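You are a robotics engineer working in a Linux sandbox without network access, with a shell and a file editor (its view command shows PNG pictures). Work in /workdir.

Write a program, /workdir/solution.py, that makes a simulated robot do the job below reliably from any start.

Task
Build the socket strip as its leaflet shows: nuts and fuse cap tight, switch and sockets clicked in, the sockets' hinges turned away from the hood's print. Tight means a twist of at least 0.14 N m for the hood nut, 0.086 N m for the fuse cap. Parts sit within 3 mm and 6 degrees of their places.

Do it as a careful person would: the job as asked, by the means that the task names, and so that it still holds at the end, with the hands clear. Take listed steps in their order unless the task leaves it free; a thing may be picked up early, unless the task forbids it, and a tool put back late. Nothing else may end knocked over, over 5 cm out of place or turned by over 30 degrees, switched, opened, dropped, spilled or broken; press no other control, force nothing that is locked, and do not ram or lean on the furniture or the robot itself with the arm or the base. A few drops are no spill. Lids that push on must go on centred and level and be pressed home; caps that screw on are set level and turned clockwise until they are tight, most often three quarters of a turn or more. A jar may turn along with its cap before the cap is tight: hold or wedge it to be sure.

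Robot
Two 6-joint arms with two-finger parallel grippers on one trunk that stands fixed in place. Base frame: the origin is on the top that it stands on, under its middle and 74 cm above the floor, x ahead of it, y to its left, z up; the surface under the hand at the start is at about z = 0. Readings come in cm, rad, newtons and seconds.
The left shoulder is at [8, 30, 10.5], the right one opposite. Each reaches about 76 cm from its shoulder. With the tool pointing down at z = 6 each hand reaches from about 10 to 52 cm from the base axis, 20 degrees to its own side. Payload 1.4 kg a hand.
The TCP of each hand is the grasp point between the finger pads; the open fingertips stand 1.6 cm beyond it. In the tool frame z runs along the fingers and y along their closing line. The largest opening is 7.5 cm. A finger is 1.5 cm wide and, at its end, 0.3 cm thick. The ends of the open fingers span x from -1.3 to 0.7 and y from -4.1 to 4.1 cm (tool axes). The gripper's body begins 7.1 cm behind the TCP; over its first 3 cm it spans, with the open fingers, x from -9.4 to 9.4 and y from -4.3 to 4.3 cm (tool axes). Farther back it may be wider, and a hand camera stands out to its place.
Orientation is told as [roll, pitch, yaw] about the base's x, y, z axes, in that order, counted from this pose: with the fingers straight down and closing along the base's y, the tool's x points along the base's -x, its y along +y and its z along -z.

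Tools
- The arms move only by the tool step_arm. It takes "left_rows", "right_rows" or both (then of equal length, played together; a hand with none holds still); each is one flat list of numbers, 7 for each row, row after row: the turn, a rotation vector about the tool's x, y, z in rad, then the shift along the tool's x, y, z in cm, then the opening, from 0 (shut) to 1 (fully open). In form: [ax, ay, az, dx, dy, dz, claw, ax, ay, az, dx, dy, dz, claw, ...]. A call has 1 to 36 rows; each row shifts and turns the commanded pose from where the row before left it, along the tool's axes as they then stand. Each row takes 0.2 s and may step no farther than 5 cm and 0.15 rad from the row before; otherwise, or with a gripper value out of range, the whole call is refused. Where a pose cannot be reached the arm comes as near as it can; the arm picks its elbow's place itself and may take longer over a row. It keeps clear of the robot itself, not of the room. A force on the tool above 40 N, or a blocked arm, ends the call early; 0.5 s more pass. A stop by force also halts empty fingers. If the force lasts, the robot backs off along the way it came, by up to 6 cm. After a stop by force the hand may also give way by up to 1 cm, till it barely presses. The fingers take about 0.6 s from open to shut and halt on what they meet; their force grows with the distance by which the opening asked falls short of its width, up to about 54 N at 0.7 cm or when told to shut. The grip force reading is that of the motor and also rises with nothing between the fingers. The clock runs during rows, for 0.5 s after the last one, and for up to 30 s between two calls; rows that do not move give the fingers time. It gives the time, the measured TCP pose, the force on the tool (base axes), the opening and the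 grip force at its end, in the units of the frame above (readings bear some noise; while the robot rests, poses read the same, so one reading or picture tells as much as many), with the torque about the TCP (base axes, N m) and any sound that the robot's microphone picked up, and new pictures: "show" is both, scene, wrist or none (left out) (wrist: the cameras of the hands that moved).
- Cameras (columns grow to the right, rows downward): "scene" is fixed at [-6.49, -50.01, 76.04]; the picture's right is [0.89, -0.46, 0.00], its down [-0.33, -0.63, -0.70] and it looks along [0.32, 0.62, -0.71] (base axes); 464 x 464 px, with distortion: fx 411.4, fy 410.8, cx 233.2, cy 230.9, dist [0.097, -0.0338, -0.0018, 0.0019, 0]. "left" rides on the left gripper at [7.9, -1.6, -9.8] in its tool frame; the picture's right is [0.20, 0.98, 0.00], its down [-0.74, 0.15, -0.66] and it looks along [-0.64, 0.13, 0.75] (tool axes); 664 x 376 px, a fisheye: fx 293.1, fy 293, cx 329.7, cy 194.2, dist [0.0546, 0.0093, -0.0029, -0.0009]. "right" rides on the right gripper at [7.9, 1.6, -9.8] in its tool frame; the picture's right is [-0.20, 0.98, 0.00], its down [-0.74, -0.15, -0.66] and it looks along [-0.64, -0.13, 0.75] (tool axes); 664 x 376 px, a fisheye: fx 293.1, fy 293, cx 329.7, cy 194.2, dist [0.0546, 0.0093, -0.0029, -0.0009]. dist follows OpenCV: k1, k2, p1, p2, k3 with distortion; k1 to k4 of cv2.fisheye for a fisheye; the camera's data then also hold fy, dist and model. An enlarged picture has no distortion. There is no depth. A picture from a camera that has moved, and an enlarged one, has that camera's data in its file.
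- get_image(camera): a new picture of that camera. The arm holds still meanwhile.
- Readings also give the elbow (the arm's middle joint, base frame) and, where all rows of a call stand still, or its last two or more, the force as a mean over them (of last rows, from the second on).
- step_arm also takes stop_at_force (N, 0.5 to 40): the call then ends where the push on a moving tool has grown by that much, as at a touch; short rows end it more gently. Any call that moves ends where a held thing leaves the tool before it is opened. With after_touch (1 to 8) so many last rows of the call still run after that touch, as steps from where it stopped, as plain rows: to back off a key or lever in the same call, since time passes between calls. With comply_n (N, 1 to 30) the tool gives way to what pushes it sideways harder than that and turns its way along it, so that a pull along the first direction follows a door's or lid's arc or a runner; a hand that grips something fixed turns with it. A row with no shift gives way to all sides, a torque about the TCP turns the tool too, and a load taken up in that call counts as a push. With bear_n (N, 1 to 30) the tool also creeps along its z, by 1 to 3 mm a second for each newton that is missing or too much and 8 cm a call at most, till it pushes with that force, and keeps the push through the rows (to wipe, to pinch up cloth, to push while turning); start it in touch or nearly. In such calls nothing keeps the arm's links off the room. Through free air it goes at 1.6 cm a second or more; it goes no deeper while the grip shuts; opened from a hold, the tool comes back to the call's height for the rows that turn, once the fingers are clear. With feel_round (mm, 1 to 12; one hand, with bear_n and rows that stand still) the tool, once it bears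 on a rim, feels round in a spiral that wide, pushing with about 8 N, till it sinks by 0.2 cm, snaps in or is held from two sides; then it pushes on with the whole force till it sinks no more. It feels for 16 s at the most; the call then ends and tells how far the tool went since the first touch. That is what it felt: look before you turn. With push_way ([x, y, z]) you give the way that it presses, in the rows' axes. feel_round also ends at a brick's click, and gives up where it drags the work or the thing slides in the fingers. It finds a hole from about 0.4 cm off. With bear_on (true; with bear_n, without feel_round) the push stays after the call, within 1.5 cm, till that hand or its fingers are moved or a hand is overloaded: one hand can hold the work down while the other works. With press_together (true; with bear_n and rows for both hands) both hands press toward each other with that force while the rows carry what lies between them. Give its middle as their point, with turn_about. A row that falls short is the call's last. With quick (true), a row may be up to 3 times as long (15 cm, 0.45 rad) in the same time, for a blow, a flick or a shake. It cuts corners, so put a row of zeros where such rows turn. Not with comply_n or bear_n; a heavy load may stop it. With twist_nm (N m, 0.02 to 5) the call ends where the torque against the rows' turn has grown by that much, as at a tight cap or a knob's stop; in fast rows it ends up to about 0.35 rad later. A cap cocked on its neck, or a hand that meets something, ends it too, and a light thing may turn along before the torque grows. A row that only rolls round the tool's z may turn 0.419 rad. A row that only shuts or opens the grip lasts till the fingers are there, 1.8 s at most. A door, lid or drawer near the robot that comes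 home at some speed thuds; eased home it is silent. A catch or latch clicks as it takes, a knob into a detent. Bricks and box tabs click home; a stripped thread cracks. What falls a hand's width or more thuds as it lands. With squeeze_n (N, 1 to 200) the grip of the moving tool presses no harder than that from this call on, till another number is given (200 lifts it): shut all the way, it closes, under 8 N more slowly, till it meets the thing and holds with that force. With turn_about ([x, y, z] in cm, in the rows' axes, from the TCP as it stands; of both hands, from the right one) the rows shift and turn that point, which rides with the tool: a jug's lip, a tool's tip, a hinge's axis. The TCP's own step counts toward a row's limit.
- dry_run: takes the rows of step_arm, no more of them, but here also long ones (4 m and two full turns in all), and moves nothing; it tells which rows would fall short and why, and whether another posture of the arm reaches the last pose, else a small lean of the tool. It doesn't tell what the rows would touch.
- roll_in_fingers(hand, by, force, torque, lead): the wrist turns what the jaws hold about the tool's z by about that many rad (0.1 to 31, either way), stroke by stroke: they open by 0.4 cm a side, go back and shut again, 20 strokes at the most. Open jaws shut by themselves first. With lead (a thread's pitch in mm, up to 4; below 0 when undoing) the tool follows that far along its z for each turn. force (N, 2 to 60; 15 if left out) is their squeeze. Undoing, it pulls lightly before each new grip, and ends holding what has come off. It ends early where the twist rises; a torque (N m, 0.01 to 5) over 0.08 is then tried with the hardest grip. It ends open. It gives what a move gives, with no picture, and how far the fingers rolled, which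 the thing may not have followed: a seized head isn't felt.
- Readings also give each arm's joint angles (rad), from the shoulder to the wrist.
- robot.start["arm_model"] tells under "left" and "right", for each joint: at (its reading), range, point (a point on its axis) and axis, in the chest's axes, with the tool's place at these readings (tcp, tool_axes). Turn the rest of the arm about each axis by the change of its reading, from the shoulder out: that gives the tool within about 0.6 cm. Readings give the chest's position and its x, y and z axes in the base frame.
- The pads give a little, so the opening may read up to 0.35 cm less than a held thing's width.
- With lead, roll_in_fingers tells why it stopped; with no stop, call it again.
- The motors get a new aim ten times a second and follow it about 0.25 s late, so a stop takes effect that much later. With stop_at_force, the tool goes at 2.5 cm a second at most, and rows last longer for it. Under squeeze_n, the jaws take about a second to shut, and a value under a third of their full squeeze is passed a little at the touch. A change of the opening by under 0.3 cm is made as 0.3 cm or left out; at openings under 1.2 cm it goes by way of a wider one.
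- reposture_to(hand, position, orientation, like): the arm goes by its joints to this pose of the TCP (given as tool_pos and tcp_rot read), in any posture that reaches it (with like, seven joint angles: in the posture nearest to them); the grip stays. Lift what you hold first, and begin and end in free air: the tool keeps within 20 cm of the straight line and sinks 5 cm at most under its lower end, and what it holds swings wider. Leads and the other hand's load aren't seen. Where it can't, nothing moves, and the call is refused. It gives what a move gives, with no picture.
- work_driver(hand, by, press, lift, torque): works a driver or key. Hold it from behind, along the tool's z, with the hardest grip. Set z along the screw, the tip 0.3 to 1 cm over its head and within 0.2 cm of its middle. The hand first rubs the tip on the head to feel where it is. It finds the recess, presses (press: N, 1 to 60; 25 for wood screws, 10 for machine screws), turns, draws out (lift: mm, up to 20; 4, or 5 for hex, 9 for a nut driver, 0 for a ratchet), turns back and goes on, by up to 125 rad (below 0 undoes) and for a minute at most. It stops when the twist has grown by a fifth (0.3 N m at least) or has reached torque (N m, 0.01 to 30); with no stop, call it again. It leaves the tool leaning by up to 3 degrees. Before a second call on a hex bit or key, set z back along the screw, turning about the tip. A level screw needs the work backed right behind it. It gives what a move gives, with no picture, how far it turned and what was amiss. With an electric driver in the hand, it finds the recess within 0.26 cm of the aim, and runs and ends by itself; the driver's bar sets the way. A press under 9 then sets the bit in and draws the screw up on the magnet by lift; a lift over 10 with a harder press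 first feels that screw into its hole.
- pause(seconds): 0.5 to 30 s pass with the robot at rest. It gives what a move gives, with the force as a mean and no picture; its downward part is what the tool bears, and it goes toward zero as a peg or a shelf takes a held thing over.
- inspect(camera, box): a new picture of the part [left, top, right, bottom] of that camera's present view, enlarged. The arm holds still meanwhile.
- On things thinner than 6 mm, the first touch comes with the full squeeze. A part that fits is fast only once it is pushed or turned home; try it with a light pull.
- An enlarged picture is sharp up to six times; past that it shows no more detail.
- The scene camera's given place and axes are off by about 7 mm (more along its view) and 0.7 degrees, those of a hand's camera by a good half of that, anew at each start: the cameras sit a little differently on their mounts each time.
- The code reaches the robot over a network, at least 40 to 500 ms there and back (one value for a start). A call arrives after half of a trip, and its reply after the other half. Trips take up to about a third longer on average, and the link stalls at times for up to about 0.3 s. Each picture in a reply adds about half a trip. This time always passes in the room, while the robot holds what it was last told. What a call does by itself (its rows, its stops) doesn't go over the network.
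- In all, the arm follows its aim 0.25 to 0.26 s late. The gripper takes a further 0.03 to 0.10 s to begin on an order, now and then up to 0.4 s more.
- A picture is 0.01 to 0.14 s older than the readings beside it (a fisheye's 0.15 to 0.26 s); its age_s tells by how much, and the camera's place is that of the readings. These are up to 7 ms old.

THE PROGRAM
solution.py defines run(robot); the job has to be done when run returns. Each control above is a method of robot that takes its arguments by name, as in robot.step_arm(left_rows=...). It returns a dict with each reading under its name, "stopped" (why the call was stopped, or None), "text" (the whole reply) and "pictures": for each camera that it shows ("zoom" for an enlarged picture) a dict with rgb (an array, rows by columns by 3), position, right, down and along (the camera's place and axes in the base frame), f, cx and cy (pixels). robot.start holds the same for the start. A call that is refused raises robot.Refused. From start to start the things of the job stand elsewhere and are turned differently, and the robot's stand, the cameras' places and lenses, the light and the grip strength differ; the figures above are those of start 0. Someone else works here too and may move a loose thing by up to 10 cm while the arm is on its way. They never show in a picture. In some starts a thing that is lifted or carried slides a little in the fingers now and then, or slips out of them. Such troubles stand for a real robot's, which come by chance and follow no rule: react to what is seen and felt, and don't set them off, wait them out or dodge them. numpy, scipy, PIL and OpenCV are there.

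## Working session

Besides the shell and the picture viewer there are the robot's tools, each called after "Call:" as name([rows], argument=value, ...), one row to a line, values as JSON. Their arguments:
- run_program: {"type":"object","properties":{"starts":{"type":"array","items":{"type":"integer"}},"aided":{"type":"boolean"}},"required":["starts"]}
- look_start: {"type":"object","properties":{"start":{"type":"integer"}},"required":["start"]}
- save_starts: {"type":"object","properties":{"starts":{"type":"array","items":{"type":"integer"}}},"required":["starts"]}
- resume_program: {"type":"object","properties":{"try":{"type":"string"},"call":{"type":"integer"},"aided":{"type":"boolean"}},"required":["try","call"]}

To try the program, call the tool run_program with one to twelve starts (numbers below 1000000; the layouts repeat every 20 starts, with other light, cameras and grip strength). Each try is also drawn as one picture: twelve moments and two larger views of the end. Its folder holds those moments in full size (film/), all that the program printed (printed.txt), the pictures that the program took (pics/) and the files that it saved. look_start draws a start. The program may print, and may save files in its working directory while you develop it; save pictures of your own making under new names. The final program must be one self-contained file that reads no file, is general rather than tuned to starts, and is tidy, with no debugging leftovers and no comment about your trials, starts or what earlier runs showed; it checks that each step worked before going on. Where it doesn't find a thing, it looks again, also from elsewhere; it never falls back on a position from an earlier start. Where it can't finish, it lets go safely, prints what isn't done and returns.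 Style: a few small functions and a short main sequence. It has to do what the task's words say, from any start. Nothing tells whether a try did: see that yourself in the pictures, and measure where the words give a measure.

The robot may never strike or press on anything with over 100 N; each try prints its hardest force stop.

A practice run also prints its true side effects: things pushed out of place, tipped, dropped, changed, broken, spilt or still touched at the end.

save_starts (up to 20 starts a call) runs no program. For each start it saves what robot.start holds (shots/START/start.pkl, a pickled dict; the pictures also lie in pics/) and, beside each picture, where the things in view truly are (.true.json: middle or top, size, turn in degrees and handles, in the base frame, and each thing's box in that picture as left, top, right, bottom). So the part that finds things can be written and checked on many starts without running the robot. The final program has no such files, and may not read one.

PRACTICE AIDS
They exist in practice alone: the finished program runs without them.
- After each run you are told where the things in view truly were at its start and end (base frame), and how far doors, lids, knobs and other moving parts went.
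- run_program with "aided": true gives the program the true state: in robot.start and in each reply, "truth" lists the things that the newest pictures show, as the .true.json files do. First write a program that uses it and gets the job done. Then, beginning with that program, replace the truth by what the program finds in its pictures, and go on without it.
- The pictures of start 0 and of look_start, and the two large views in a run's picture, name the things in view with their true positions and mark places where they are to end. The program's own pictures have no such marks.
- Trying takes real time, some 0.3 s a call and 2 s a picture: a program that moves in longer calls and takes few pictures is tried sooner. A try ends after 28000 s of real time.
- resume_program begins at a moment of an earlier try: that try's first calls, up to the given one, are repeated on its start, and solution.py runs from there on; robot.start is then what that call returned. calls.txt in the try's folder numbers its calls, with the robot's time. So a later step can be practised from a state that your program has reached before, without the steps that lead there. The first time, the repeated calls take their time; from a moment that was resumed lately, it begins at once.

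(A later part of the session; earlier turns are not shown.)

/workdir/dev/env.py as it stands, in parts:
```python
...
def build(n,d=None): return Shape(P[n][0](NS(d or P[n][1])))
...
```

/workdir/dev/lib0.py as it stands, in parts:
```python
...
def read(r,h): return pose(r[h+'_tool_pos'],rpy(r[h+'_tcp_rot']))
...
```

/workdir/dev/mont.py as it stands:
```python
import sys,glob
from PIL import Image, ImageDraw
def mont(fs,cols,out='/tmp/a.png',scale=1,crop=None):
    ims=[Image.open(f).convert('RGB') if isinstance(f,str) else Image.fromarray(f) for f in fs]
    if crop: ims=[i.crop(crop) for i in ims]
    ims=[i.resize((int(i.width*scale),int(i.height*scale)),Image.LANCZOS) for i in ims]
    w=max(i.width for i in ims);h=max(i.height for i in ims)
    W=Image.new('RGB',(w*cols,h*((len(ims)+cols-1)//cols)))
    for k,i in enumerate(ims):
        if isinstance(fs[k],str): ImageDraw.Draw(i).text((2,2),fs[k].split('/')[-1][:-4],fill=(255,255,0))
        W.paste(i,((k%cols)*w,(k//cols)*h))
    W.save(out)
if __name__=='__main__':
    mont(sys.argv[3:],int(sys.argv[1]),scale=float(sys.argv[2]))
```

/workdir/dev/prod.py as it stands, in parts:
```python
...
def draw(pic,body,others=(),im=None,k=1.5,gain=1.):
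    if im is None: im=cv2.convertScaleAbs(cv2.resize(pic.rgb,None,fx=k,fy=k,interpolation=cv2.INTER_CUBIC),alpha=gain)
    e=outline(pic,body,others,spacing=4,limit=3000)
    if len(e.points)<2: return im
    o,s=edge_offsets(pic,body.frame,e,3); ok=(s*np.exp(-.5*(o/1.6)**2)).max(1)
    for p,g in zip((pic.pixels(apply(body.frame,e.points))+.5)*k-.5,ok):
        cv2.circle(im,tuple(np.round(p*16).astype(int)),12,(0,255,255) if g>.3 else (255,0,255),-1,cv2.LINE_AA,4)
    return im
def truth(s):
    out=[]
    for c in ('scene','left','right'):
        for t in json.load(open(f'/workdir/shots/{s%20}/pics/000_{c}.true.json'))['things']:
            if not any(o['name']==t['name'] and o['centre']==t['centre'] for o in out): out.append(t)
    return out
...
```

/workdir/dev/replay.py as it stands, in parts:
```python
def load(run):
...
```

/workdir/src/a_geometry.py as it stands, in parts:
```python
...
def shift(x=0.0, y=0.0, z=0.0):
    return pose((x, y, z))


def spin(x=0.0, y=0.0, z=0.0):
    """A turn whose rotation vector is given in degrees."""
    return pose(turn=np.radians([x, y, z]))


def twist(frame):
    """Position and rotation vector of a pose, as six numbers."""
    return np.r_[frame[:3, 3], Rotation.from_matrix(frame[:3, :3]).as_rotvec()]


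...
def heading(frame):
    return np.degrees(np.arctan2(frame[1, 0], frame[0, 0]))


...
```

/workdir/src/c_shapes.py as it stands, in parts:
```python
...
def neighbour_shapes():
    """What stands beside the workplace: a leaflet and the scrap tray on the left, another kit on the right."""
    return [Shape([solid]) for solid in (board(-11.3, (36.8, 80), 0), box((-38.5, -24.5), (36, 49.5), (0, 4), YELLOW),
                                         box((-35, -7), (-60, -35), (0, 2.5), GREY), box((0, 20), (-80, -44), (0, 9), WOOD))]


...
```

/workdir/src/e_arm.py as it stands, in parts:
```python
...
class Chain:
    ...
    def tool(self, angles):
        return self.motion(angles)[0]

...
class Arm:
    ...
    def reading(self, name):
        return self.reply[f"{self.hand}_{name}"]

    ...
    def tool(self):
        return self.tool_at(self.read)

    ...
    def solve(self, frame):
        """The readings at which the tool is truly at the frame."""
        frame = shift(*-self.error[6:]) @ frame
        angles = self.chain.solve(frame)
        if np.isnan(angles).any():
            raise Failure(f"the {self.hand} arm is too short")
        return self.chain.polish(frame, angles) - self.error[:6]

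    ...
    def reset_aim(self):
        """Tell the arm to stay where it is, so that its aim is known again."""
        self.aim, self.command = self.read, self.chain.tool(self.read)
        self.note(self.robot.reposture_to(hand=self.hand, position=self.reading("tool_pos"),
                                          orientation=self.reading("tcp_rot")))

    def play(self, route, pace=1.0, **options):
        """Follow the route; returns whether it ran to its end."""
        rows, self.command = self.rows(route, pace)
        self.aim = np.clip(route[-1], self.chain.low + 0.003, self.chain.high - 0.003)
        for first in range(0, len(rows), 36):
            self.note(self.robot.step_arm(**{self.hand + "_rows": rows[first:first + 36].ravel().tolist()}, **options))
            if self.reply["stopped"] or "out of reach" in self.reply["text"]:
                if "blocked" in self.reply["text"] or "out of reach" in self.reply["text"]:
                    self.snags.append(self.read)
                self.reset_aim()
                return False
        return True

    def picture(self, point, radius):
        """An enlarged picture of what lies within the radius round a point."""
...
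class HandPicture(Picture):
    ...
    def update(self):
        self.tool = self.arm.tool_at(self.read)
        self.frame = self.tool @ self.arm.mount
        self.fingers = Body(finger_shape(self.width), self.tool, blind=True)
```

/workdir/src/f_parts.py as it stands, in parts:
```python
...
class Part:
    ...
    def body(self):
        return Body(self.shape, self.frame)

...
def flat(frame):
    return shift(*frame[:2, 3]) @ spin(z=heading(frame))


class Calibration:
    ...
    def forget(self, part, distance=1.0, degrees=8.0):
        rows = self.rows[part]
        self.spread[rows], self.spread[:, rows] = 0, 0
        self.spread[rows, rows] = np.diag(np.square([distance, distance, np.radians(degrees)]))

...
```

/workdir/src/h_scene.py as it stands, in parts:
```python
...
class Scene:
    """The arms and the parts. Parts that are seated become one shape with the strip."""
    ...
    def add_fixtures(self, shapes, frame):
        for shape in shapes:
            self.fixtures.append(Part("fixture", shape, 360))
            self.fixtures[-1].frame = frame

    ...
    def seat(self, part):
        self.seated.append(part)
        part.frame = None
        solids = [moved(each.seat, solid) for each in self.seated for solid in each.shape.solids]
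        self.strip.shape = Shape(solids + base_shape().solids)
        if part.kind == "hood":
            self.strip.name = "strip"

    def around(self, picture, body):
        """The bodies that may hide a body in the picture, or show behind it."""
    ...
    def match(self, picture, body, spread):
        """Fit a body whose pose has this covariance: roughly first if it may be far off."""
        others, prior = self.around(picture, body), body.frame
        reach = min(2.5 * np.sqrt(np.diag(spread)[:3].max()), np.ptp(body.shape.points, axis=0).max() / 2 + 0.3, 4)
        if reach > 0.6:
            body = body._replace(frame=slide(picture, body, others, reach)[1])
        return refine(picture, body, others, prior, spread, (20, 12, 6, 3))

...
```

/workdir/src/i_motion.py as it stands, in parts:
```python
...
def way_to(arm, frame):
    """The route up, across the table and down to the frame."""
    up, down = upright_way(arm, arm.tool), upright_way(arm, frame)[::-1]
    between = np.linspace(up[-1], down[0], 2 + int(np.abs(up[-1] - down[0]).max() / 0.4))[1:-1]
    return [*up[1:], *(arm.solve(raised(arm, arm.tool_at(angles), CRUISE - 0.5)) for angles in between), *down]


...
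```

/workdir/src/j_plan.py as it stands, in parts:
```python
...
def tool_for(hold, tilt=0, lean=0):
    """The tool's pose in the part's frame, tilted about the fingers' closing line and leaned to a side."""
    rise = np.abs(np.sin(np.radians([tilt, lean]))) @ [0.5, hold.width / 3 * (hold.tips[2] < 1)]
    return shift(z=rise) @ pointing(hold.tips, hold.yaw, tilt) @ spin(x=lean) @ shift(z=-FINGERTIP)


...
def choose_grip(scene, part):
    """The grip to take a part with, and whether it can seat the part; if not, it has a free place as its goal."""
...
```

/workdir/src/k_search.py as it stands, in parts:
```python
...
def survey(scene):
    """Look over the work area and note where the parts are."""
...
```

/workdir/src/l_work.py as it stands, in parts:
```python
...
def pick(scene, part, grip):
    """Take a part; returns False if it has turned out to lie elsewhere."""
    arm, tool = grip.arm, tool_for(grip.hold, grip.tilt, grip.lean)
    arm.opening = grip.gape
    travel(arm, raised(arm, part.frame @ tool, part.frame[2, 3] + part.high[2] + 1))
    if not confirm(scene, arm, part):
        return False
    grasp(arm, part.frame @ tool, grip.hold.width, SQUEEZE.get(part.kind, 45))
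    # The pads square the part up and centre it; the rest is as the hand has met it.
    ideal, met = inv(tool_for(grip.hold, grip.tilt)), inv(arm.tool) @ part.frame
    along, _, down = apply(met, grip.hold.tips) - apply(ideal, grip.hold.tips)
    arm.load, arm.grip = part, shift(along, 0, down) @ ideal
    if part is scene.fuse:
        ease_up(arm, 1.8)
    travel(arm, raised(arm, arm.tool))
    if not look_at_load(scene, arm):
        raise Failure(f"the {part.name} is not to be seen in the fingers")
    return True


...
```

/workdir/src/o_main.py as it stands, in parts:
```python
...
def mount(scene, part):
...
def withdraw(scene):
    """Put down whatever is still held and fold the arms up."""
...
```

```bash
cd /workdir && ls dev && cat dev/harness.py dev/prod.py dev/survey.py dev/fake.py dev/plan_all.py; cat solution.py
```

```text
__pycache__
armfit.py
det.py
env.py
exp.py
exp2.py
exp_cage.py
fake.py
harness.py
lib0.py
models.py
mont.py
old
plan_all.py
prod.py
rect.py
replay.py
survey.py
# dev helpers for runs: exec after prod.py
KIND={'strip base':'base','brown bus bar':'brown bar','green bus bar':'green bar','blue bus bar':'blue bar','terminal block':'block','strip gland':'gland','strip hood':'hood','cartridge fuse':'fuse','hood nut':'nut','snap-in socket':'socket','rocker switch':'switch','fuse cap':'cap'}
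def part_frame(t):
    n=KIND[t['name']]; F=shift(*t['centre'][:2])@spin(z=t['yaw'])
    if n=='gland': F=F@spin(z=90)@shift(x=1.31)
    if n=='fuse': F=F@shift(z=.4)
    return F
def station(scene):
    x,y=scene.strip.frame[:2,3]
    if len(scene.fixtures)==3: scene.add_workplace(shift(49.6,6.3) if x<28 else shift(54.8,11.5 if y<17 else 21.5 if y<25 else 31.5))
def aided(scene,things):
    _aided(scene,things)
    if scene.strip.frame is not None: station(scene)
def _aided(scene,things):
    for t in things:
        if t['name'] in KIND:
            for p in scene.parts:
                if p.name==KIND[t['name']] and p.frame is None:
                    p.frame=part_frame(t); scene.calibration.forget(p,.3,3)
                    if p.kind=='fuse': scene.holder.frame=flat(p.frame); scene.calibration.forget(scene.holder,.3,3)
                    break
class Tap:
    """wraps the robot: counts and logs calls"""
    def __init__(s,robot,first=0): s.robot=robot; s.start=robot.start; s.Refused=robot.Refused; s.n=first; s.log=[]; s.real={}; s.f=open('trace.txt','w')
    def __getattr__(s,name):
        f=getattr(s.robot,name)
        def call(**k):
            t0=time.time(); r=f(**k); s.truth=r.get('truth') or getattr(s,'__dict__').get('truth'); s.real[name]=s.real.get(name,0)+time.time()-t0; s.n+=1; s.log.append((s.n,name,k,dict(r)))
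            if name not in('inspect','dry_run','get_image'):
                keep=[l for l in r['text'].split('\n') if not re.match(r'(t|left_\w+|right_\w+|(left|right)_joint angles|chest \w+|truth):',l)]
                h='left' if 'left_rows' in k or k.get('hand')=='left' else 'right'
                o={a:(len(b)//7 if 'rows' in a else b) for a,b in k.items()}
                s.say(name,o,'t',r.get('t'),r.get(h+'_tool_pos'),'F',r.get(h+'_ft_force'),'w',r.get(h+'_gripper_width'),' | '.join(keep)[:600])
            return r
        return call
    def say(s,*a): print(f'[{s.n}]',*a,file=s.f,flush=True)
    def save(s,**extra): pickle.dump(dict(start=dict(s.start),log=s.log,**extra),open('log.pkl','wb'))
import re
def state(scene):
    P=scene.parts; C=scene.calibration
    return dict(start=scene.first,arms=[dict(error=a.error,mount=a.mount,aim=a.aim,command=a.command,opening=a.opening,grip=a.grip,load=P.index(a.load) if a.load else None) for a in scene.arms],
        frames=[p.frame for p in P],seats=[p.seat for p in P],seated=[P.index(p) for p in scene.seated],spread=C.spread.copy())
def checkpoint(scene,name=''):
    n=scene.robot.n; pickle.dump(state(scene),open(f'state{n}.pkl','wb')); scene.robot.say('CHECKPOINT',name)
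def restore(robot,st):
    now=robot.start; robot.start=st['start']; scene=Scene(robot); scene.first=st['start']; P=scene.parts
    for a,d in zip(scene.arms,st['arms']):
        a.__dict__.update(d); a.load=P[d['load']] if d['load'] is not None else None
        if now is not None and 'left_tool_pos' in now: a.note(now)
    for p,s in zip(P,st['seats']): p.seat=s
    for i in st['seated']: scene.seat(P[i])
    for p,f in zip(P,st['frames']): p.frame=f
    scene.calibration.spread=st['spread']; station(scene)
    return scene
def resume(robot,run,n): return restore(Tap(robot,n),pickle.load(open(f'/workdir/runs/{run}/state{n}.pkl','rb')))
def fresh(robot):
    scene=Scene(Tap(robot)); scene.first=dict(robot.start); return scene
_match=Scene.match
def match(self,picture,body,spread):
    fit=_match(self,picture,body,spread); name=[p.name for p in self.parts if p.shape is body.shape]; name=(name or ['x'])[0].replace(' ','_')
    d=twist(inv(body.frame)@fit.frame)
    if hasattr(self.robot,'say'):
        self.robot.say(f'  fit {name} q={fit.quality:.2f} n={fit.count} d={d[:3].round(2)} {np.degrees(d[3:]).round(1)}')
        b=body._replace(frame=fit.frame); picture.im=draw(picture,b,self.around(picture,b),getattr(picture,'im',None),k=1)
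        cv2.imwrite(f'fit{self.robot.n:04d}.jpg',picture.im[...,::-1],[1,90])
    return fit
Scene.match=match
def quick_start(robot):
    scene=fresh(robot); aided(scene,robot.start['truth']); T=scene.robot; L,R=scene.arms
    for A in (L,R):
        A.reset_aim(); park(A); T.say('fingers',find_fingers(A.picture(apply(A.tool,[0,0,0]),5.6)))
    aided(scene,[t for t in T.get_image(camera='scene')['truth'] if t['name'] in KIND and all(p.frame is None or norm(p.frame[:2,3]-part_frame(t)[:2,3])>1 for p in scene.parts)])
    for A,views in ((R,((60,22),(10,18))),(L,((-20,0),(-80,-6)))):
        clear_way(scene,A)
        for yaw,dx in views:
            p=apply(scene.strip.frame,[0,0,13])+[0,-dx,0]; d=p-A.chain.foot; p=A.chain.foot+d*[*[min(1,42/norm(d[:2]))]*2,1]
            travel(A,raised(A,pointing(p,yaw))); scene.look(A,scene.strip)
    return scene
def res(*a): print(*a,file=open('res.txt','a'))
def vec(F):
    e=twist(F); return '(%+.0f %+.0f %+.0f|%+.1f %+.1f %+.1f)'%(*e[:3]*100,*np.degrees(e[3:]))
_sight=sight
def sight(scene,arm):
    b0=scene.strip.frame; g=_sight(scene,arm)
    res(f'  [{scene.robot.n}] sight',vec(inv(g)@arm.tool@arm.grip),'base',(scene.strip.frame-b0)[:2,3].round(1),'w',arm.width); return g
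_seating=seating
def seating(scene,arm,part,heights):
    b0=scene.strip.frame; g,o=_seating(scene,arm,part,heights)
    if globals().get('QUIET'): return g,o
    res(f'  [{scene.robot.n}] seating',vec(o),'base',(scene.strip.frame-b0)[:2,3].round(1),'tool',vec(inv(g)@arm.tool@DOWN@shift(z=-FINGERTIP)).split('|')[0]); return g,o
_pick=pick
def pick(scene,part,grip):
    res(f'[{scene.robot.n}] pick',part.name,grip.arm.hand,'cost %.1f'%grip.cost,'yaw',grip.hold.yaw,'tilt %.0f'%np.degrees(np.arccos(-grip.tool[2,2])),'to',grip.goal[:2,3].round()); _pick(scene,part,grip)
    res('   grip off',vec(grip.tool@grip.arm.grip),'w',grip.arm.width)
def heard(arm): return [l for l in arm.reply['text'].split('\n') if not re.match(r'(t|left_[\w ]+|right_[\w ]+|chest \w+|truth|(left|right) joints allow.*):',l)]
_peck=peck
def peck(arm,goal,spot,way):
    p=_peck(arm,goal,spot,way); print('%+.0f%+.0f:%.0f/%.0f%s'%(*p*100,arm.reading('ft_force')[2],heard(arm) or ''),end=' ',file=open('res.txt','a')); return p

def tr(scene,part,near=None):
    """truth of the part and the strip from the newest picture"""
    out=''; T=scene.robot.__dict__.get('truth') or []; near=apply(scene.strip.frame@part.seat,(0,0,0)) if near is None else near
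    c=[t for t in T if KIND.get(t['name'])==part.name]
    for t in sorted(c,key=lambda t:norm(np.array(t['centre'])-near))[:1]: out+=f"T{t['centre']} z{t['foot_top_z']} yaw{t['yaw']:.0f} tilt{t['tilt']}"
    for t in T:
        if t['name']=='strip base': out+=f" B{t['centre'][:2]}{t['yaw']:.0f}"
    return out
# loads the production modules into the caller's globals:  exec(open('/workdir/dev/prod.py').read())
import glob,pickle,json,sys,os,time
sys.path.insert(0,'/workdir/dev')
_src=globals().get('SRC','/workdir/src')
for _f in sorted(glob.glob(_src+'/[a-z]_*.py')): exec(compile(open(_f).read(),_f,'exec'))
from mont import mont
np.set_printoptions(precision=3,suppress=True,linewidth=200)
def draw(pic,body,others=(),im=None,k=1.5,gain=1.):
    if im is None: im=cv2.convertScaleAbs(cv2.resize(pic.rgb,None,fx=k,fy=k,interpolation=cv2.INTER_CUBIC),alpha=gain)
    e=outline(pic,body,others,spacing=4,limit=3000)
    if len(e.points)<2: return im
    o,s=edge_offsets(pic,body.frame,e,3); ok=(s*np.exp(-.5*(o/1.6)**2)).max(1)
    for p,g in zip((pic.pixels(apply(body.frame,e.points))+.5)*k-.5,ok):
        cv2.circle(im,tuple(np.round(p*16).astype(int)),12,(0,255,255) if g>.3 else (255,0,255),-1,cv2.LINE_AA,4)
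    return im
def truth(s):
    out=[]
    for c in ('scene','left','right'):
        for t in json.load(open(f'/workdir/shots/{s%20}/pics/000_{c}.true.json'))['things']:
            if not any(o['name']==t['name'] and o['centre']==t['centre'] for o in out): out.append(t)
    return out
class Recorder:
    """wraps the robot and logs every call"""
    def __init__(s,robot): s.robot=robot; s.start=robot.start; s.Refused=robot.Refused; s.log=[]
    def __getattr__(s,name):
        f=getattr(s.robot,name)
        def call(**k):
            r=f(**k); s.log.append((name,k,dict(r))); return r
        return call
    def save(s,**extra): pickle.dump(dict(start=dict(s.start),log=s.log,**extra),open('log.pkl','wb'))
# offline: calibrated survey recordings
exec(open('/workdir/dev/prod.py').read()); exec(open('/workdir/dev/harness.py').read())
def load_survey(s,calibrate=True):
    D=pickle.load(open(f'/workdir/runs/013_start{s}/log.pkl','rb'))
    class R: start=D['start']
    scene=Scene(R); arms={a.hand:a for a in scene.arms}; pics=[]
    for name,k,r in D['log']:
        if 'left_tool_pos' in r:
            for a in arms.values(): a.note(r)
        if name=='inspect' and k['camera'] in arms: pics.append(HandPicture(arms[k['camera']],r['pictures']['zoom']))
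    for a in scene.arms:
        z=[p for p in pics if p.arm is a]; find_fingers(max(z,key=lambda p:p.f))
    for p in pics: p.update()
    if calibrate:
        aided(scene,truth(s))
        for p in sorted(pics,key=lambda p:-p.f):
            for part in [scene.strip,scene.kit[5]]+[q for q in scene.kit if q.kind in('socket','bar')]:
                p.update()
                if part.frame is not None and p.holds(p.pixels(part.middle[None]),20).all(): scene.measure(p,part)
        for p in pics: p.update()
    return D,scene,pics
def topview(pics,z,x0,x1,y0,y1,s=8):
    X,Y=np.meshgrid(np.arange(x1,x0,-1/s),np.arange(y1,y0,-1/s),indexing='ij'); P=np.stack([X,Y,np.full_like(X,z)],-1).reshape(-1,3)
    best=np.zeros(len(P)); out=np.zeros((len(P),3),np.uint8)
    for p in pics:
        seen=apply(inv(p.frame),P); uv=p.pixels(P); ok=p.holds(uv)&(seen[:,2]>1)
        d=P-p.eye; w=ok*(-d[:,2]/norm(d,axis=1))**3
        m=np.zeros(p.rgb.shape[:2],np.uint8)
        for sol in hand_shape(p.width).solids:
            q=apply(p.tool,sol.points); q=q[apply(inv(p.frame),q)[:,2]>.6]
            if len(q)>2: cv2.fillConvexPoly(m,cv2.convexHull(p.pixels(q).astype(np.int32)),1)
        g=uv.reshape(*X.shape,2).astype(np.float32)
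        w=w*(cv2.remap(cv2.dilate(m,np.ones((9,9))),g,None,cv2.INTER_NEAREST).ravel()==0)
        c=cv2.remap(p.rgb,g,None,cv2.INTER_LINEAR).reshape(-1,3); out[w>best]=c[w>best]; best=np.maximum(best,w)
    im=out.reshape(*X.shape,3); ov=im.copy()
    for x in range(int(np.ceil(x0/10))*10,int(x1),10): cv2.line(ov,(0,int((x1-x)*s)),(9999,int((x1-x)*s)),(255,0,0)); cv2.putText(im,str(x),(2,int((x1-x)*s)-2),0,.45,(255,255,0))
    for y in range(int(np.ceil(y0/10))*10,int(y1),10): cv2.line(ov,(int((y1-y)*s),0),(int((y1-y)*s),9999),(255,0,0)); cv2.putText(im,str(y),(int((y1-y)*s)+2,12),0,.45,(255,255,0))
    return cv2.addWeighted(im,.7,ov,.3,0)
# replays a recorded run: Fake(run) answers each call with the recorded reply
class Done(Exception): pass
class Fake:
    class Refused(Exception): pass
    def __init__(s,run):
        D=pickle.load(open(f'/workdir/runs/{run}/log.pkl','rb')); s.start=D['start']; s.log=list(D['log'])
    def __getattr__(s,name):
        def call(**k):
            if not s.log: raise Done
            n,nm,kk,r=s.log.pop(0); assert nm==name,(n,nm,name); return r
        return call
exec(open('/workdir/dev/prod.py').read()); exec(open('/workdir/dev/harness.py').read())
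def world(s):
    class R: start=pickle.load(open(f'/workdir/shots/{s}/start.pkl','rb'))
    scene=Scene(R); aided(scene,truth(s)); return scene
def plan(s,verbose=False):
    scene=world(s); out=[]
    for part in scene.kit:
        if part.frame is None: out.append(part.kind+'?'); scene.seat(part); continue
        txt=part.kind+':'
        for k in range(3):
            seaters=seating_grips(scene,part); g=taking(scene,part,part.frame,seaters)
            if g: txt+=g[0].arm.hand[0].upper()+'%.0f'%g[0].cost; break
            g=relay_grips(scene,part,seaters)
            if not g: txt+='NONE(%d)'%len(seaters); break
            txt+='%s%.0f,%.0f/%.0f>'%(g[0].arm.hand[0],np.degrees(np.arcsin(g[0].tool[2,0])),np.degrees(np.arcsin(g[0].tool[2,1])),g[0].cost); part.frame=g[0].goal
        out.append(txt); scene.seat(part)
    return f'{s} '+' '.join(out)
if __name__=='__main__':
    from multiprocessing import Pool
    for l in Pool(2).map(plan,[int(a) for a in sys.argv[1:]] or range(20)): print(l)
exec(open('/workdir/dev/prod.py').read()); exec(open('/workdir/dev/harness.py').read())
exec(open('/workdir/dev/exp.py').read()); exec(open('/workdir/dev/exp2.py').read())
def run(robot):
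    x,y=[t for t in robot.start['truth'] if t['name']=='strip base'][0]['centre'][:2]
    nut=y>20.5
    scene=resume(robot,*(('030_start15',77) if nut else ('030_start3',114)))
    part=scene.kit[7 if nut else 9]
    try: curve(scene,scene.arms[0],part,176 if nut else 186,54,30)
    finally: scene.robot.save()
```

```bash
cd /workdir && df -h . | tail -1; du -sh runs; ls runs/030_start3 | head -30; ls runs/030_start3/pics | head; cat runs/030_start3/pics/$(ls runs/030_start3/pics | grep json | tail -1); head -5 runs/030_start3/calls.txt; free -g; nproc
```

```text
/dev/vda        252G  5.2G   76G   7% /
3.7G	runs
calls.txt
film
film.png
fit0009.jpg
fit0011.jpg
fit0014.jpg
fit0016.jpg
fit0020.jpg
fit0026.jpg
fit0028.jpg
fit0046.jpg
fit0051.jpg
fit0053.jpg
fit0059.jpg
fit0063.jpg
fit0067.jpg
fit0069.jpg
fit0078.jpg
fit0087.jpg
fit0089.jpg
fit0092.jpg
fit0100.jpg
fit0107.jpg
fit0114.jpg
fit0122.jpg
fit0130.jpg
fit0138.jpg
fit0147.jpg
fit0156.jpg
fit0165.jpg
000_left.json
000_left.png
000_right.json
000_right.png
000_scene.json
000_scene.png
003_zoom.json
003_zoom.png
007_zoom.json
007_zoom.png
{"position": [24.83, 29.6, 19.19], "right": [0.1693, 0.9855, 0.0053], "down": [0.7768, -0.1367, 0.6146], "along": [0.6065, -0.1, -0.7888], "f": 826.1, "cx": 365.6, "cy": 503.3, "age_s": 0.184}1 0.9 s reposture_to
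2 3.4 s step_arm
3 3.5 s inspect
4 4.5 s reposture_to
5 7.0 s step_arm
               total        used        free      shared  buff/cache   available
Mem:               3           0           3           0           0           3
Swap:              0           0           0
2
```

```bash
cd /workdir && cp dev/harness.py dev/old/harness_ctx7.py && cat > dev/harness.py <<'EOF'
# dev helpers for runs: exec after prod.py
import re,pickle,time,traceback
KIND={'strip base':'base','brown bus bar':'brown bar','green bus bar':'green bar','blue bus bar':'blue bar','terminal block':'block','strip gland':'gland','strip hood':'hood','cartridge fuse':'fuse','hood nut':'nut','snap-in socket':'socket','rocker switch':'switch','fuse cap':'cap'}
def part_frame(t):
    n=KIND[t['name']]; F=shift(*t['centre'][:2])@spin(z=t['yaw'])
    if n=='gland': F=F@spin(z=90)@shift(x=1.31)
    if n=='fuse': F=F@shift(z=.4)
    return F
def aided(scene,things):
    for t in things:
        if t['name'] in KIND:
            for p in scene.parts:
                if p.name==KIND[t['name']] and p.frame is None:
                    p.frame=part_frame(t); scene.calibration.forget(p,.3,3)
                    if p.kind=='fuse': scene.holder.frame=flat(p.frame); scene.calibration.forget(scene.holder,.3,3)
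                    break
    x,y=scene.strip.frame[:2,3]
    if scene.leaflet.frame is None:
        scene.leaflet.frame=shift(49.6,6.3) if x<28 else shift(54.8,11.5 if y<17 else 21.5 if y<25 else 31.5)
        scene.add_fixtures(neighbour_shapes(),scene.leaflet.frame)
def _pack(r):
    r=dict(r); r['pictures']={k:dict(v,rgb=cv2.imencode('.png',v['rgb'],[16,1])[1]) for k,v in (r.get('pictures') or {}).items()}; return r
def _unpack(r):
    for v in r['pictures'].values(): v['rgb']=cv2.imdecode(v['rgb'],1)
    return r
def heard(text): return [l for l in text.split('\n') if l.strip() and not re.match(r'(t|left_[\w ]+|right_[\w ]+|chest \w+|truth|(left|right) joints allow.*):',l)]
class Tap:
    """wraps the robot: counts and logs calls"""
    def __init__(s,robot,first=0,quiet=False):
        s.robot=robot; s.start=robot.start; s.Refused=robot.Refused; s.n=first; s.t=0; s.truth=None; s.quiet=quiet
        s.f=open('trace.txt','w'); s.log=open('/dev/null' if quiet else 'log.pkl','wb'); pickle.dump(_pack(robot.start),s.log)
        global TAP; TAP=s
    def __getattr__(s,name):
        f=getattr(s.robot,name)
        def call(**k):
            try: r=f(**k)
            except s.Refused as e:
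                s.n+=1; pickle.dump((s.n,name,k,str(e)),s.log); s.say('REFUSED',name,e); res('REFUSED',name,str(e)[:200]); raise
            s.truth=r.get('truth') or s.truth; s.n+=1; s.t=r.get('t',s.t)
            if not s.quiet: pickle.dump((s.n,name,k,_pack(r)),s.log); s.log.flush()
            if name not in('inspect','get_image'):
                h='left' if 'left_rows' in k or k.get('hand')=='left' else 'right'
                o={a:(len(b)//7 if 'rows' in a else b) for a,b in k.items() if a not in('position','orientation')}
                s.say(name,o,'t',r.get('t'),r.get(h+'_tool_pos'),'F',r.get(h+'_ft_force'),'w',r.get(h+'_gripper_width'),' | '.join(heard(r['text']))[:400])
                if name=='step_arm' and (r['stopped'] and 'twist' not in r['stopped'] or 'sound' in r['text'] or 'out of reach' in r['text']): res('   !',' | '.join(heard(r['text']))[:200])
            return r
        return call
    def say(s,*a): print(f'[{s.n}]',*a,file=s.f,flush=True)
TAP=None
def res(*a):
    if TAP: print(f'[{TAP.n} {TAP.t:.0f}s]',*a,file=open('res.txt','a')); TAP.say('RES',*a)
def vec(F):
    e=twist(F); return '(%+.0f %+.0f %+.0f|%+.1f %+.1f %+.1f)'%(*e[:3]*100,*np.degrees(e[3:]))
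def at(F): return 'None' if F is None else '(%.1f %.1f %.1f|%.0f)'%(*F[:3,3],heading(F))
def state(scene):
    P=scene.parts; C=scene.calibration
    return dict(start=scene.first,arms=[{k:(P.index(v) if k=='load' and v else v) for k,v in a.__dict__.items() if k not in('robot','chain','lens')} for a in scene.arms],
        frames=[p.frame for p in P],seats=[p.seat for p in P],seated=[P.index(p) for p in scene.seated],spread=C.spread.copy(),last=[C.last[a] for a in scene.arms],
        station=scene.fixtures[-1].frame,extra={k:v for k,v in scene.__dict__.items() if isinstance(v,(int,float,np.ndarray))})
def checkpoint(scene,name=''):
    if not TAP.quiet: pickle.dump(state(scene),open(f'state{TAP.n}.pkl','wb'))
    res('==== CHECKPOINT',name)
def restore(robot,st):
    now=robot.start; robot.start=st['start']; scene=Scene(robot); P=scene.parts
    for a,d,l in zip(scene.arms,st['arms'],st['last']):
        a.__dict__.update(d); a.load=P[d['load']] if d['load'] is not None else None; scene.calibration.last[a]=l
    for p,s in zip(P,st['seats']): p.seat=s
    for i in st['seated']: scene.seat(P[i])
    for p,f in zip(P,st['frames']): p.frame=f
    scene.calibration.spread=st['spread']; scene.add_fixtures(neighbour_shapes(),st['station']); scene.__dict__.update(st['extra'])
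    return scene
def resume(robot,run,n,quiet=False): return restore(Tap(robot,n,quiet),pickle.load(open(f'/workdir/runs/{run}/state{n}.pkl','rb')))
def hook(name,owner=None):
    def deco(g):
        f=getattr(owner,name) if owner else globals()[name]
        def w(*a,**k): return g(f,*a,**k)
        if owner: setattr(owner,name,w)
        else:
            globals()[name]=w
            for k,v in FITTERS.items():
                if v is f: FITTERS[k]=w
    return deco
@hook('__init__',Scene)
def _(f,self,robot): f(self,robot); self.first=dict(robot.start)
DRAW=True
@hook('match',Scene)
def _(f,self,picture,body,spread):
    fit=f(self,picture,body,spread)
    if TAP and DRAW:
        name=([p.name for p in self.parts if p.shape is body.shape] or ['x'])[0]; d=twist(inv(body.frame)@fit.frame)
        TAP.say(f'  fit {name} q={fit.quality:.2f} n={fit.count} d={d[:3].round(2)} {np.degrees(d[3:]).round(1)}')
        b=body._replace(frame=fit.frame); picture.im=draw(picture,b,self.around(picture,b),getattr(picture,'im',None),k=1)
        cv2.imwrite(f'fit{picture.n:04d}.jpg',picture.im[...,::-1],[1,90])
    return fit
@hook('picture',Arm)
def _(f,self,*a):
    p=f(self,*a); p.n=TAP.n if TAP else 0; return p
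def mute(f,*a,**k):
    global DRAW; old,DRAW=DRAW,False
    try: return f(*a,**k)
    finally: DRAW=old
@hook('spot',Scene)
def _(f,self,pictures,part,*a):
    fit=mute(f,self,pictures,part,*a)
    if TAP: TAP.say(f'  spot {part.name} q={fit.quality:.2f} n={fit.count}',at(fit.frame))
    return fit
@hook('place',Scene)
def _(f,self,part,*a): mute(f,self,part,*a); res('place',part.name,at(part.frame))
@hook('find_fingers')
def _(f,p):
    m=p.arm.mount; ok=f(p); res('fingers',p.arm.hand,ok,vec(inv(m)@p.arm.mount)); return ok
@hook('sight')
def _(f,scene,arm,*a):
    b0=scene.strip.frame; g=f(scene,arm,*a)
    res('  sight',vec(inv(g)@arm.tool@arm.grip),'base',(scene.strip.frame-b0)[:2,3].round(1),'w',arm.width); return g
@hook('seating')
def _(f,scene,arm,part,heights):
    b0=scene.strip.frame; g,o=f(scene,arm,part,heights); res('  seating',vec(o),'base',(scene.strip.frame-b0)[:2,3].round(1)); return g,o
@hook('pick')
def _(f,scene,part,grip):
    res('pick',part.name,at(part.frame),grip.arm.hand,'cost %.1f'%grip.cost,'yaw',grip.hold.yaw,'tilt',grip.tilt,'lean',grip.lean,'to',at(grip.goal)); ok=f(scene,part,grip)
    res('   grip off',vec(tool_for(grip.hold,grip.tilt)@grip.arm.grip),'w',grip.arm.width) if ok else res('   elsewhere'); return ok
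@hook('peck')
def _(f,arm,*a):
    p=f(arm,*a); res('    peck %+.0f %+.0f %+.0f F%.0f'%(*p*100,arm.reading('ft_force')[2])); return p
@hook('stroke')
def _(f,arm,point,width,yaws):
    s=f(arm,point,width,yaws); res('    stroke %.0f..%.0f'%(yaws[0],yaws[-1]),'STOP at %.0f'%heading(arm.tool@DOWN) if s else ''); return s
@hook('is_fast')
def _(f,scene,arm):
    s=f(scene,arm); res('  fast',s); return s
@hook('search')
def _(f,scene,part): res('SEARCH',part.name); return f(scene,part)
@hook('mount')
def _(f,scene,part): checkpoint(scene,part.name); return f(scene,part)
@hook('__init__',Failure)
def _(f,self,*a):
    f(self,*a)
    if 'too short' not in a[0] and 'rise' not in a[0]: res('FAILURE',*a)
_run=run
def run(robot):
    t0=time.process_time(); _run(Tap(robot)); res('END cpu %.0f'%(time.process_time()-t0))
def go_on(scene):
    try:
        for part in scene.kit:
            if part not in scene.seated: mount(scene,part)
        print('built')
    except Failure as e: print('Stopped',e)
    withdraw(scene); res('END')
EOF
cat > dev/fake.py <<'EOF'
# replays a recorded run: Fake(run,first) answers each call after `first` with the recorded reply
class Done(Exception): pass
def read_log(run):
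    f=open(f'/workdir/runs/{run}/log.pkl','rb')
    while True:
        try: yield pickle.load(f)
        except EOFError: return
class Fake:
    class Refused(Exception): pass
    def __init__(s,run,first=0,last=10**9):
        s.log=read_log(run); s.start=_unpack(next(s.log)); s.first=first; s.last=last
    def __getattr__(s,name):
        def call(**k):
            for n,nm,kk,r in s.log:
                if n>s.last: break
                if n>s.first:
                    assert nm==name,(n,nm,name)
                    if isinstance(r,str): raise s.Refused(r)
                    return _unpack(r)
            raise Done
        return call
def replay(run,first,last):
    """scene after replaying from a checkpoint (or the start) up to call last; also the frames of the stack"""
    os.makedirs('/tmp/rp',exist_ok=True); os.chdir('/tmp/rp'); open('res.txt','w')
    try:
        if first: scene=resume(Fake(run,first,last),run,first,True); go_on(scene)
        else: scene=Scene(Tap(Fake(run,0,last),0,True)); survey(scene); go_on(scene)
    except Done as e:
        tb=e.__traceback__; stack={}
        while tb: stack[tb.tb_frame.f_code.co_name]=tb.tb_frame.f_locals; tb=tb.tb_next
        return scene,stack
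    return scene,{}
EOF
cat > dev/build.py <<'EOF'
# python3 dev/build.py [clean|log]: writes solution.py
import glob,sys,ast,builtins,symtable
parts=[open(f).read().strip('\n') for f in sorted(glob.glob('/workdir/src/[a-z]_*.py'))]
text='\n\n\n'.join(parts)+'\n'
top=symtable.symtable(text,'s','exec'); known={s.get_name() for s in top.get_symbols() if s.is_assigned() or s.is_imported() or s.is_namespace()}|set(dir(builtins)); used=set()
def walk(t):
    for s in t.get_symbols():
        if s.is_referenced() and (s.is_global() or t is top):
            used.add(s.get_name())
            if s.get_name() not in known: print('UNDEFINED',s.get_name(),'in',t.get_name())
        if t is not top and t.get_type()=='function' and s.is_local() and not s.is_referenced() and s.get_name() not in('_','self') and not any(s.get_name() in [x.get_name() for x in c.get_symbols()] for c in t.get_children()): print('unused local',s.get_name(),'in',t.get_name())
    for c in t.get_children(): walk(c)
walk(top); print('unused:',sorted(known-used-set(dir(builtins))),'lines',text.count('\n'),'longest',max(map(len,text.split('\n'))))
mode=sys.argv[1] if sys.argv[1:] else ''
if mode=='clean': open('/workdir/solution.py','w').write(text)
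if mode=='log':
    prod=open('/workdir/dev/prod.py').read(); draw=prod[prod.index('np.set_print'):prod.index('def truth')]
    open('/workdir/solution.py','w').write(text+'\n\n'+draw+open('/workdir/dev/harness.py').read())
EOF
cat > dev/plan_all.py <<'EOF'
exec(open('/workdir/dev/prod.py').read()); exec(open('/workdir/dev/harness.py').read())
def world(s):
    class R: start=pickle.load(open(f'/workdir/shots/{s}/start.pkl','rb')); Refused=KeyError
    scene=Scene(R); aided(scene,truth(s)); return scene
can_reach=lambda scene,arm,tool: bool(way_to(arm,tool))
def plan(s,verbose=False):
    scene=world(s); out=[]; t0=time.process_time()
    for part in scene.kit:
        if part.frame is None: out.append(part.kind+'?'); scene.seat(part); continue
        txt=part.kind[:3]+':'
        for k in range(3):
            try: g,direct=choose_grip(scene,part)
            except Failure as e: txt+='NONE(%s)'%e; break
            if direct: txt+=g.arm.hand[0].upper()+'%.0f'%g.cost+('t%d'%g.tilt if g.tilt else ''); break
            txt+='%s%d,%d/%.0f>'%(g.arm.hand[0],g.tilt,g.lean,g.cost); part.frame=g.goal
        out.append(txt); scene.seat(part)
    return f'{s} '+' '.join(out)+' cpu%.0f'%(time.process_time()-t0)
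if __name__=='__main__':
    from multiprocessing import Pool
    for l in Pool(2).imap(plan,[int(a) for a in sys.argv[1:]] or range(20)): print(l,flush=True)
EOF
python3 dev/build.py; export OMP_NUM_THREADS=1; time python3 dev/plan_all.py
```

```text
unused local at in lathe
unused local angles in lathe
unused local radius in disc
unused local ends in wire
unused local mouth in base_shape
unused local .0 in genexpr
unused local end in switch_shape
unused local top in switch_shape
unused local .0 in genexpr
unused local .0 in genexpr
unused local x in board
unused local z in board
unused local .0 in genexpr
unused local width in finger_shape
unused local side in finger_shape
unused local smooth in gradients
unused local gain in gradients
unused local .0 in genexpr
unused local .0 in genexpr
unused local .0 in genexpr
unused local .0 in genexpr
unused local .0 in genexpr
unused local .0 in genexpr
unused local .0 in genexpr
unused local centre in likely_places
unused local place in likely_places
unused local .0 in genexpr
unused local but in lying
unused local held in lying
unused local .0 in genexpr
unused local .0 in genexpr
unused local .0 in genexpr
unused local force in press
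unused local .0 in genexpr
unused local .0 in genexpr
unused local .0 in genexpr
unused local scene in leaving
unused local part in leaving
unused local tool in leaving
unused local grip in seating_grips
unused local .0 in genexpr
unused local tool in relay_grips
unused local .0 in genexpr
unused local .0 in genexpr
unused local .0 in genexpr
unused local y in work_spots
unused local .0 in genexpr
unused local kind in survey
unused local .0 in genexpr
unused local scene in put_down
unused local .0 in genexpr
unused local goal in trace
unused local tool in trace
unused local step in trace
unused local .0 in genexpr
unused local scene in corner_ways
unused local goal in corner_ways
unused local part in corner_ways
unused local spot in peck
unused local .0 in genexpr
unused: ['_', 'run'] lines 1753 longest 130
0 bar:L4 bar:L1 bar:L4 gla:L1 blo:L1 hoo:L1 nut:L2 nut:R1 fus:L1 cap:L1 swi:L1 soc:L2 soc:L3 soc:R2 cpu1
1 bar:L4 bar:L2 bar:L4 gla:L1 blo:L1 hoo:L1 nut:L1 nut:L1 fus:L1 cap:r20,0/6>L2 swi:L1 soc:r10,0/5>L1 soc:r0,0/4>L1 soc:l10,0/6>L2 cpu7
2 bar:L4 bar:L1 bar:L4 gla:L1 blo:L1 hoo:L1 nut:r20,0/6>L1 nut:R1 fus:L1 cap:L3 swi:L1 soc:r0,0/4>L1 soc:l10,0/5>L1 soc:r0,0/5>L2 cpu7
3 bar:L4 bar:L1 bar:L4 gla:L2 block? hoo:L1 nut:L2 nut:L1 fus:L1 cap:L1 swi:L1 soc:l0,0/4>L1 soc:L1 soc:r0,8/7>L1 cpu4
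4 bar:L4 bar:L6 bar:L4 gla:L2 blo:l20,0/8>L1 hoo:L1 nut:L1 nut:l20,0/6>L1 fus:L1 cap:l40,0/13>L1 swi:L1 soc:r0,0/4>L1 soc:L1 soc:r0,0/5>L1 cpu8
5 bar:L4 bar:L2 bar:L13 gla:L1 blo:L4 hoo:L1 nut:L2 nut:L1 fus:L1 cap:L1 swi:L3 soc:L1 soc:r10,0/5>R3 soc:r0,0/5>R3 cpu5
6 bar:L4 bar:L1 bar:L4 gla:L1 blo:L3 hoo:L1 nut:L1 nut:R1 fus:L2 cap:L1 swi:L1 soc:L1 soc:L2 soc:r0,0/5>R3 cpu3
7 bar:L4 bar:L2 bar:L4 gla:L1 blo:L1 hoo:L1 nut:L1 nut:L1 fus:L1 cap:r0,0/5>L2 swi:L1 soc:r0,0/4>L1 soc:r10,0/6>L1 soc:L2 cpu6
8 bar:L4 bar:L1 bar:L4 gla:L3 blo:L1 hoo:L1 nut:L1 nut:L1 fus:L1 cap:L3 swi:L3 soc:L1 soc:L1 soc:l0,0/4>L1 cpu2
9 bar:L5 bar:L1 bar:L4 gla:L3 blo:L4 hoo:L1 nut:L1 nut:L4 fus:L1 cap:L1 swi:L1 soc:L1 soc:L1 soc:l0,0/4>L1 cpu2
10 bar:L4 bar:L1 bar:L4 gla:L1 blo:L1 hoo:L3 nut:r0,0/4>L1 nut:L1 fus:L1 cap:L1 swi:L1 soc:r0,0/4>L1 soc:r0,0/4>L1 soc:L2 cpu5
11 bar:L4 bar:L1 bar:L6 gla:L2 blo:L1 hoo:L1 nut:r20,0/6>L1 nut:R1 fus:L1 cap:L1 swi:l10,0/5>L1 soc:L1 soc:L3 soc:r0,0/5>R3 cpu6
12 bar:L4 bar:L5 bar:L4 gla:l0,0/4>L1 blo:L1 hoo:L1 nut:l40,0/11>L1 nut:l30,0/20>L1 fus:L1 cap:L2 swi:L2 soc:L3 soc:l0,0/5>L1 soc:l0,0/4>L1 cpu7
13 bar:L4 bar:L1 bar:L6 gla:L3 blo:L4 hoo:L1 nut:L4 nut:L3 fus:L1 cap:L1 swi:L1 soc:l0,0/4>L1 soc:L1 soc:l10,0/5>L1 cpu4
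14 bar:L4 bar:L1 bar:L4 gla:L1 blo:L1 hoo:L1 nut:L1 nut:l20,0/7>R1 fus:L1 cap:L1 swi:L1 soc:r0,0/4>L1 soc:r0,0/4>L1 soc:r10,0/5>L2 cpu7
15 bar:L5 bar:L1 bar:L4 gla:L1 blo:L1 hoo:L1 nut:L3t10 nut:L1 fus:L1 cap:L1 swi:L1 soc:l0,0/4>L1 soc:L3 soc:L3 cpu2
16 bar:L4 bar:L1 bar:L4 gla:L1 blo:l20,8/9>L1 hoo:L1 nut:L1 nut:R1 fus:L1 cap:r0,0/5>L1 swi:L1 soc:L1 soc:r0,0/4>L1 soc:R2 cpu5
17 bar:L4 bar:L1 bar:L5 gla:L1 blo:L1 hoo:L1 nut:L1 nut? fus:L1 cap:L1 swi:L1 soc:L3 soc:L1 soc:r10,0/5>L1 cpu3
18 bar:L4 bar:L1 bar:L4 gla:L1 blo:L1 hoo:L2 nut:r0,0/4>L1 nut:R1 fus:L1 cap:L1 swi:r30,0/8>L1 soc:r0,0/4>L1 soc:r0,0/4>L1 soc:R4 cpu7
19 bar:L4 bar:L1 bar:L5 gla:l20,0/6>L1 blo:L1 hoo:L1 nut:L1 nut:R3 fus:L1 cap:L1 swi:L1 soc:R2 soc:R1 soc:r0,0/5>R1 cpu3
real	0m49.302s
user	1m34.476s
sys	0m0.515s
```

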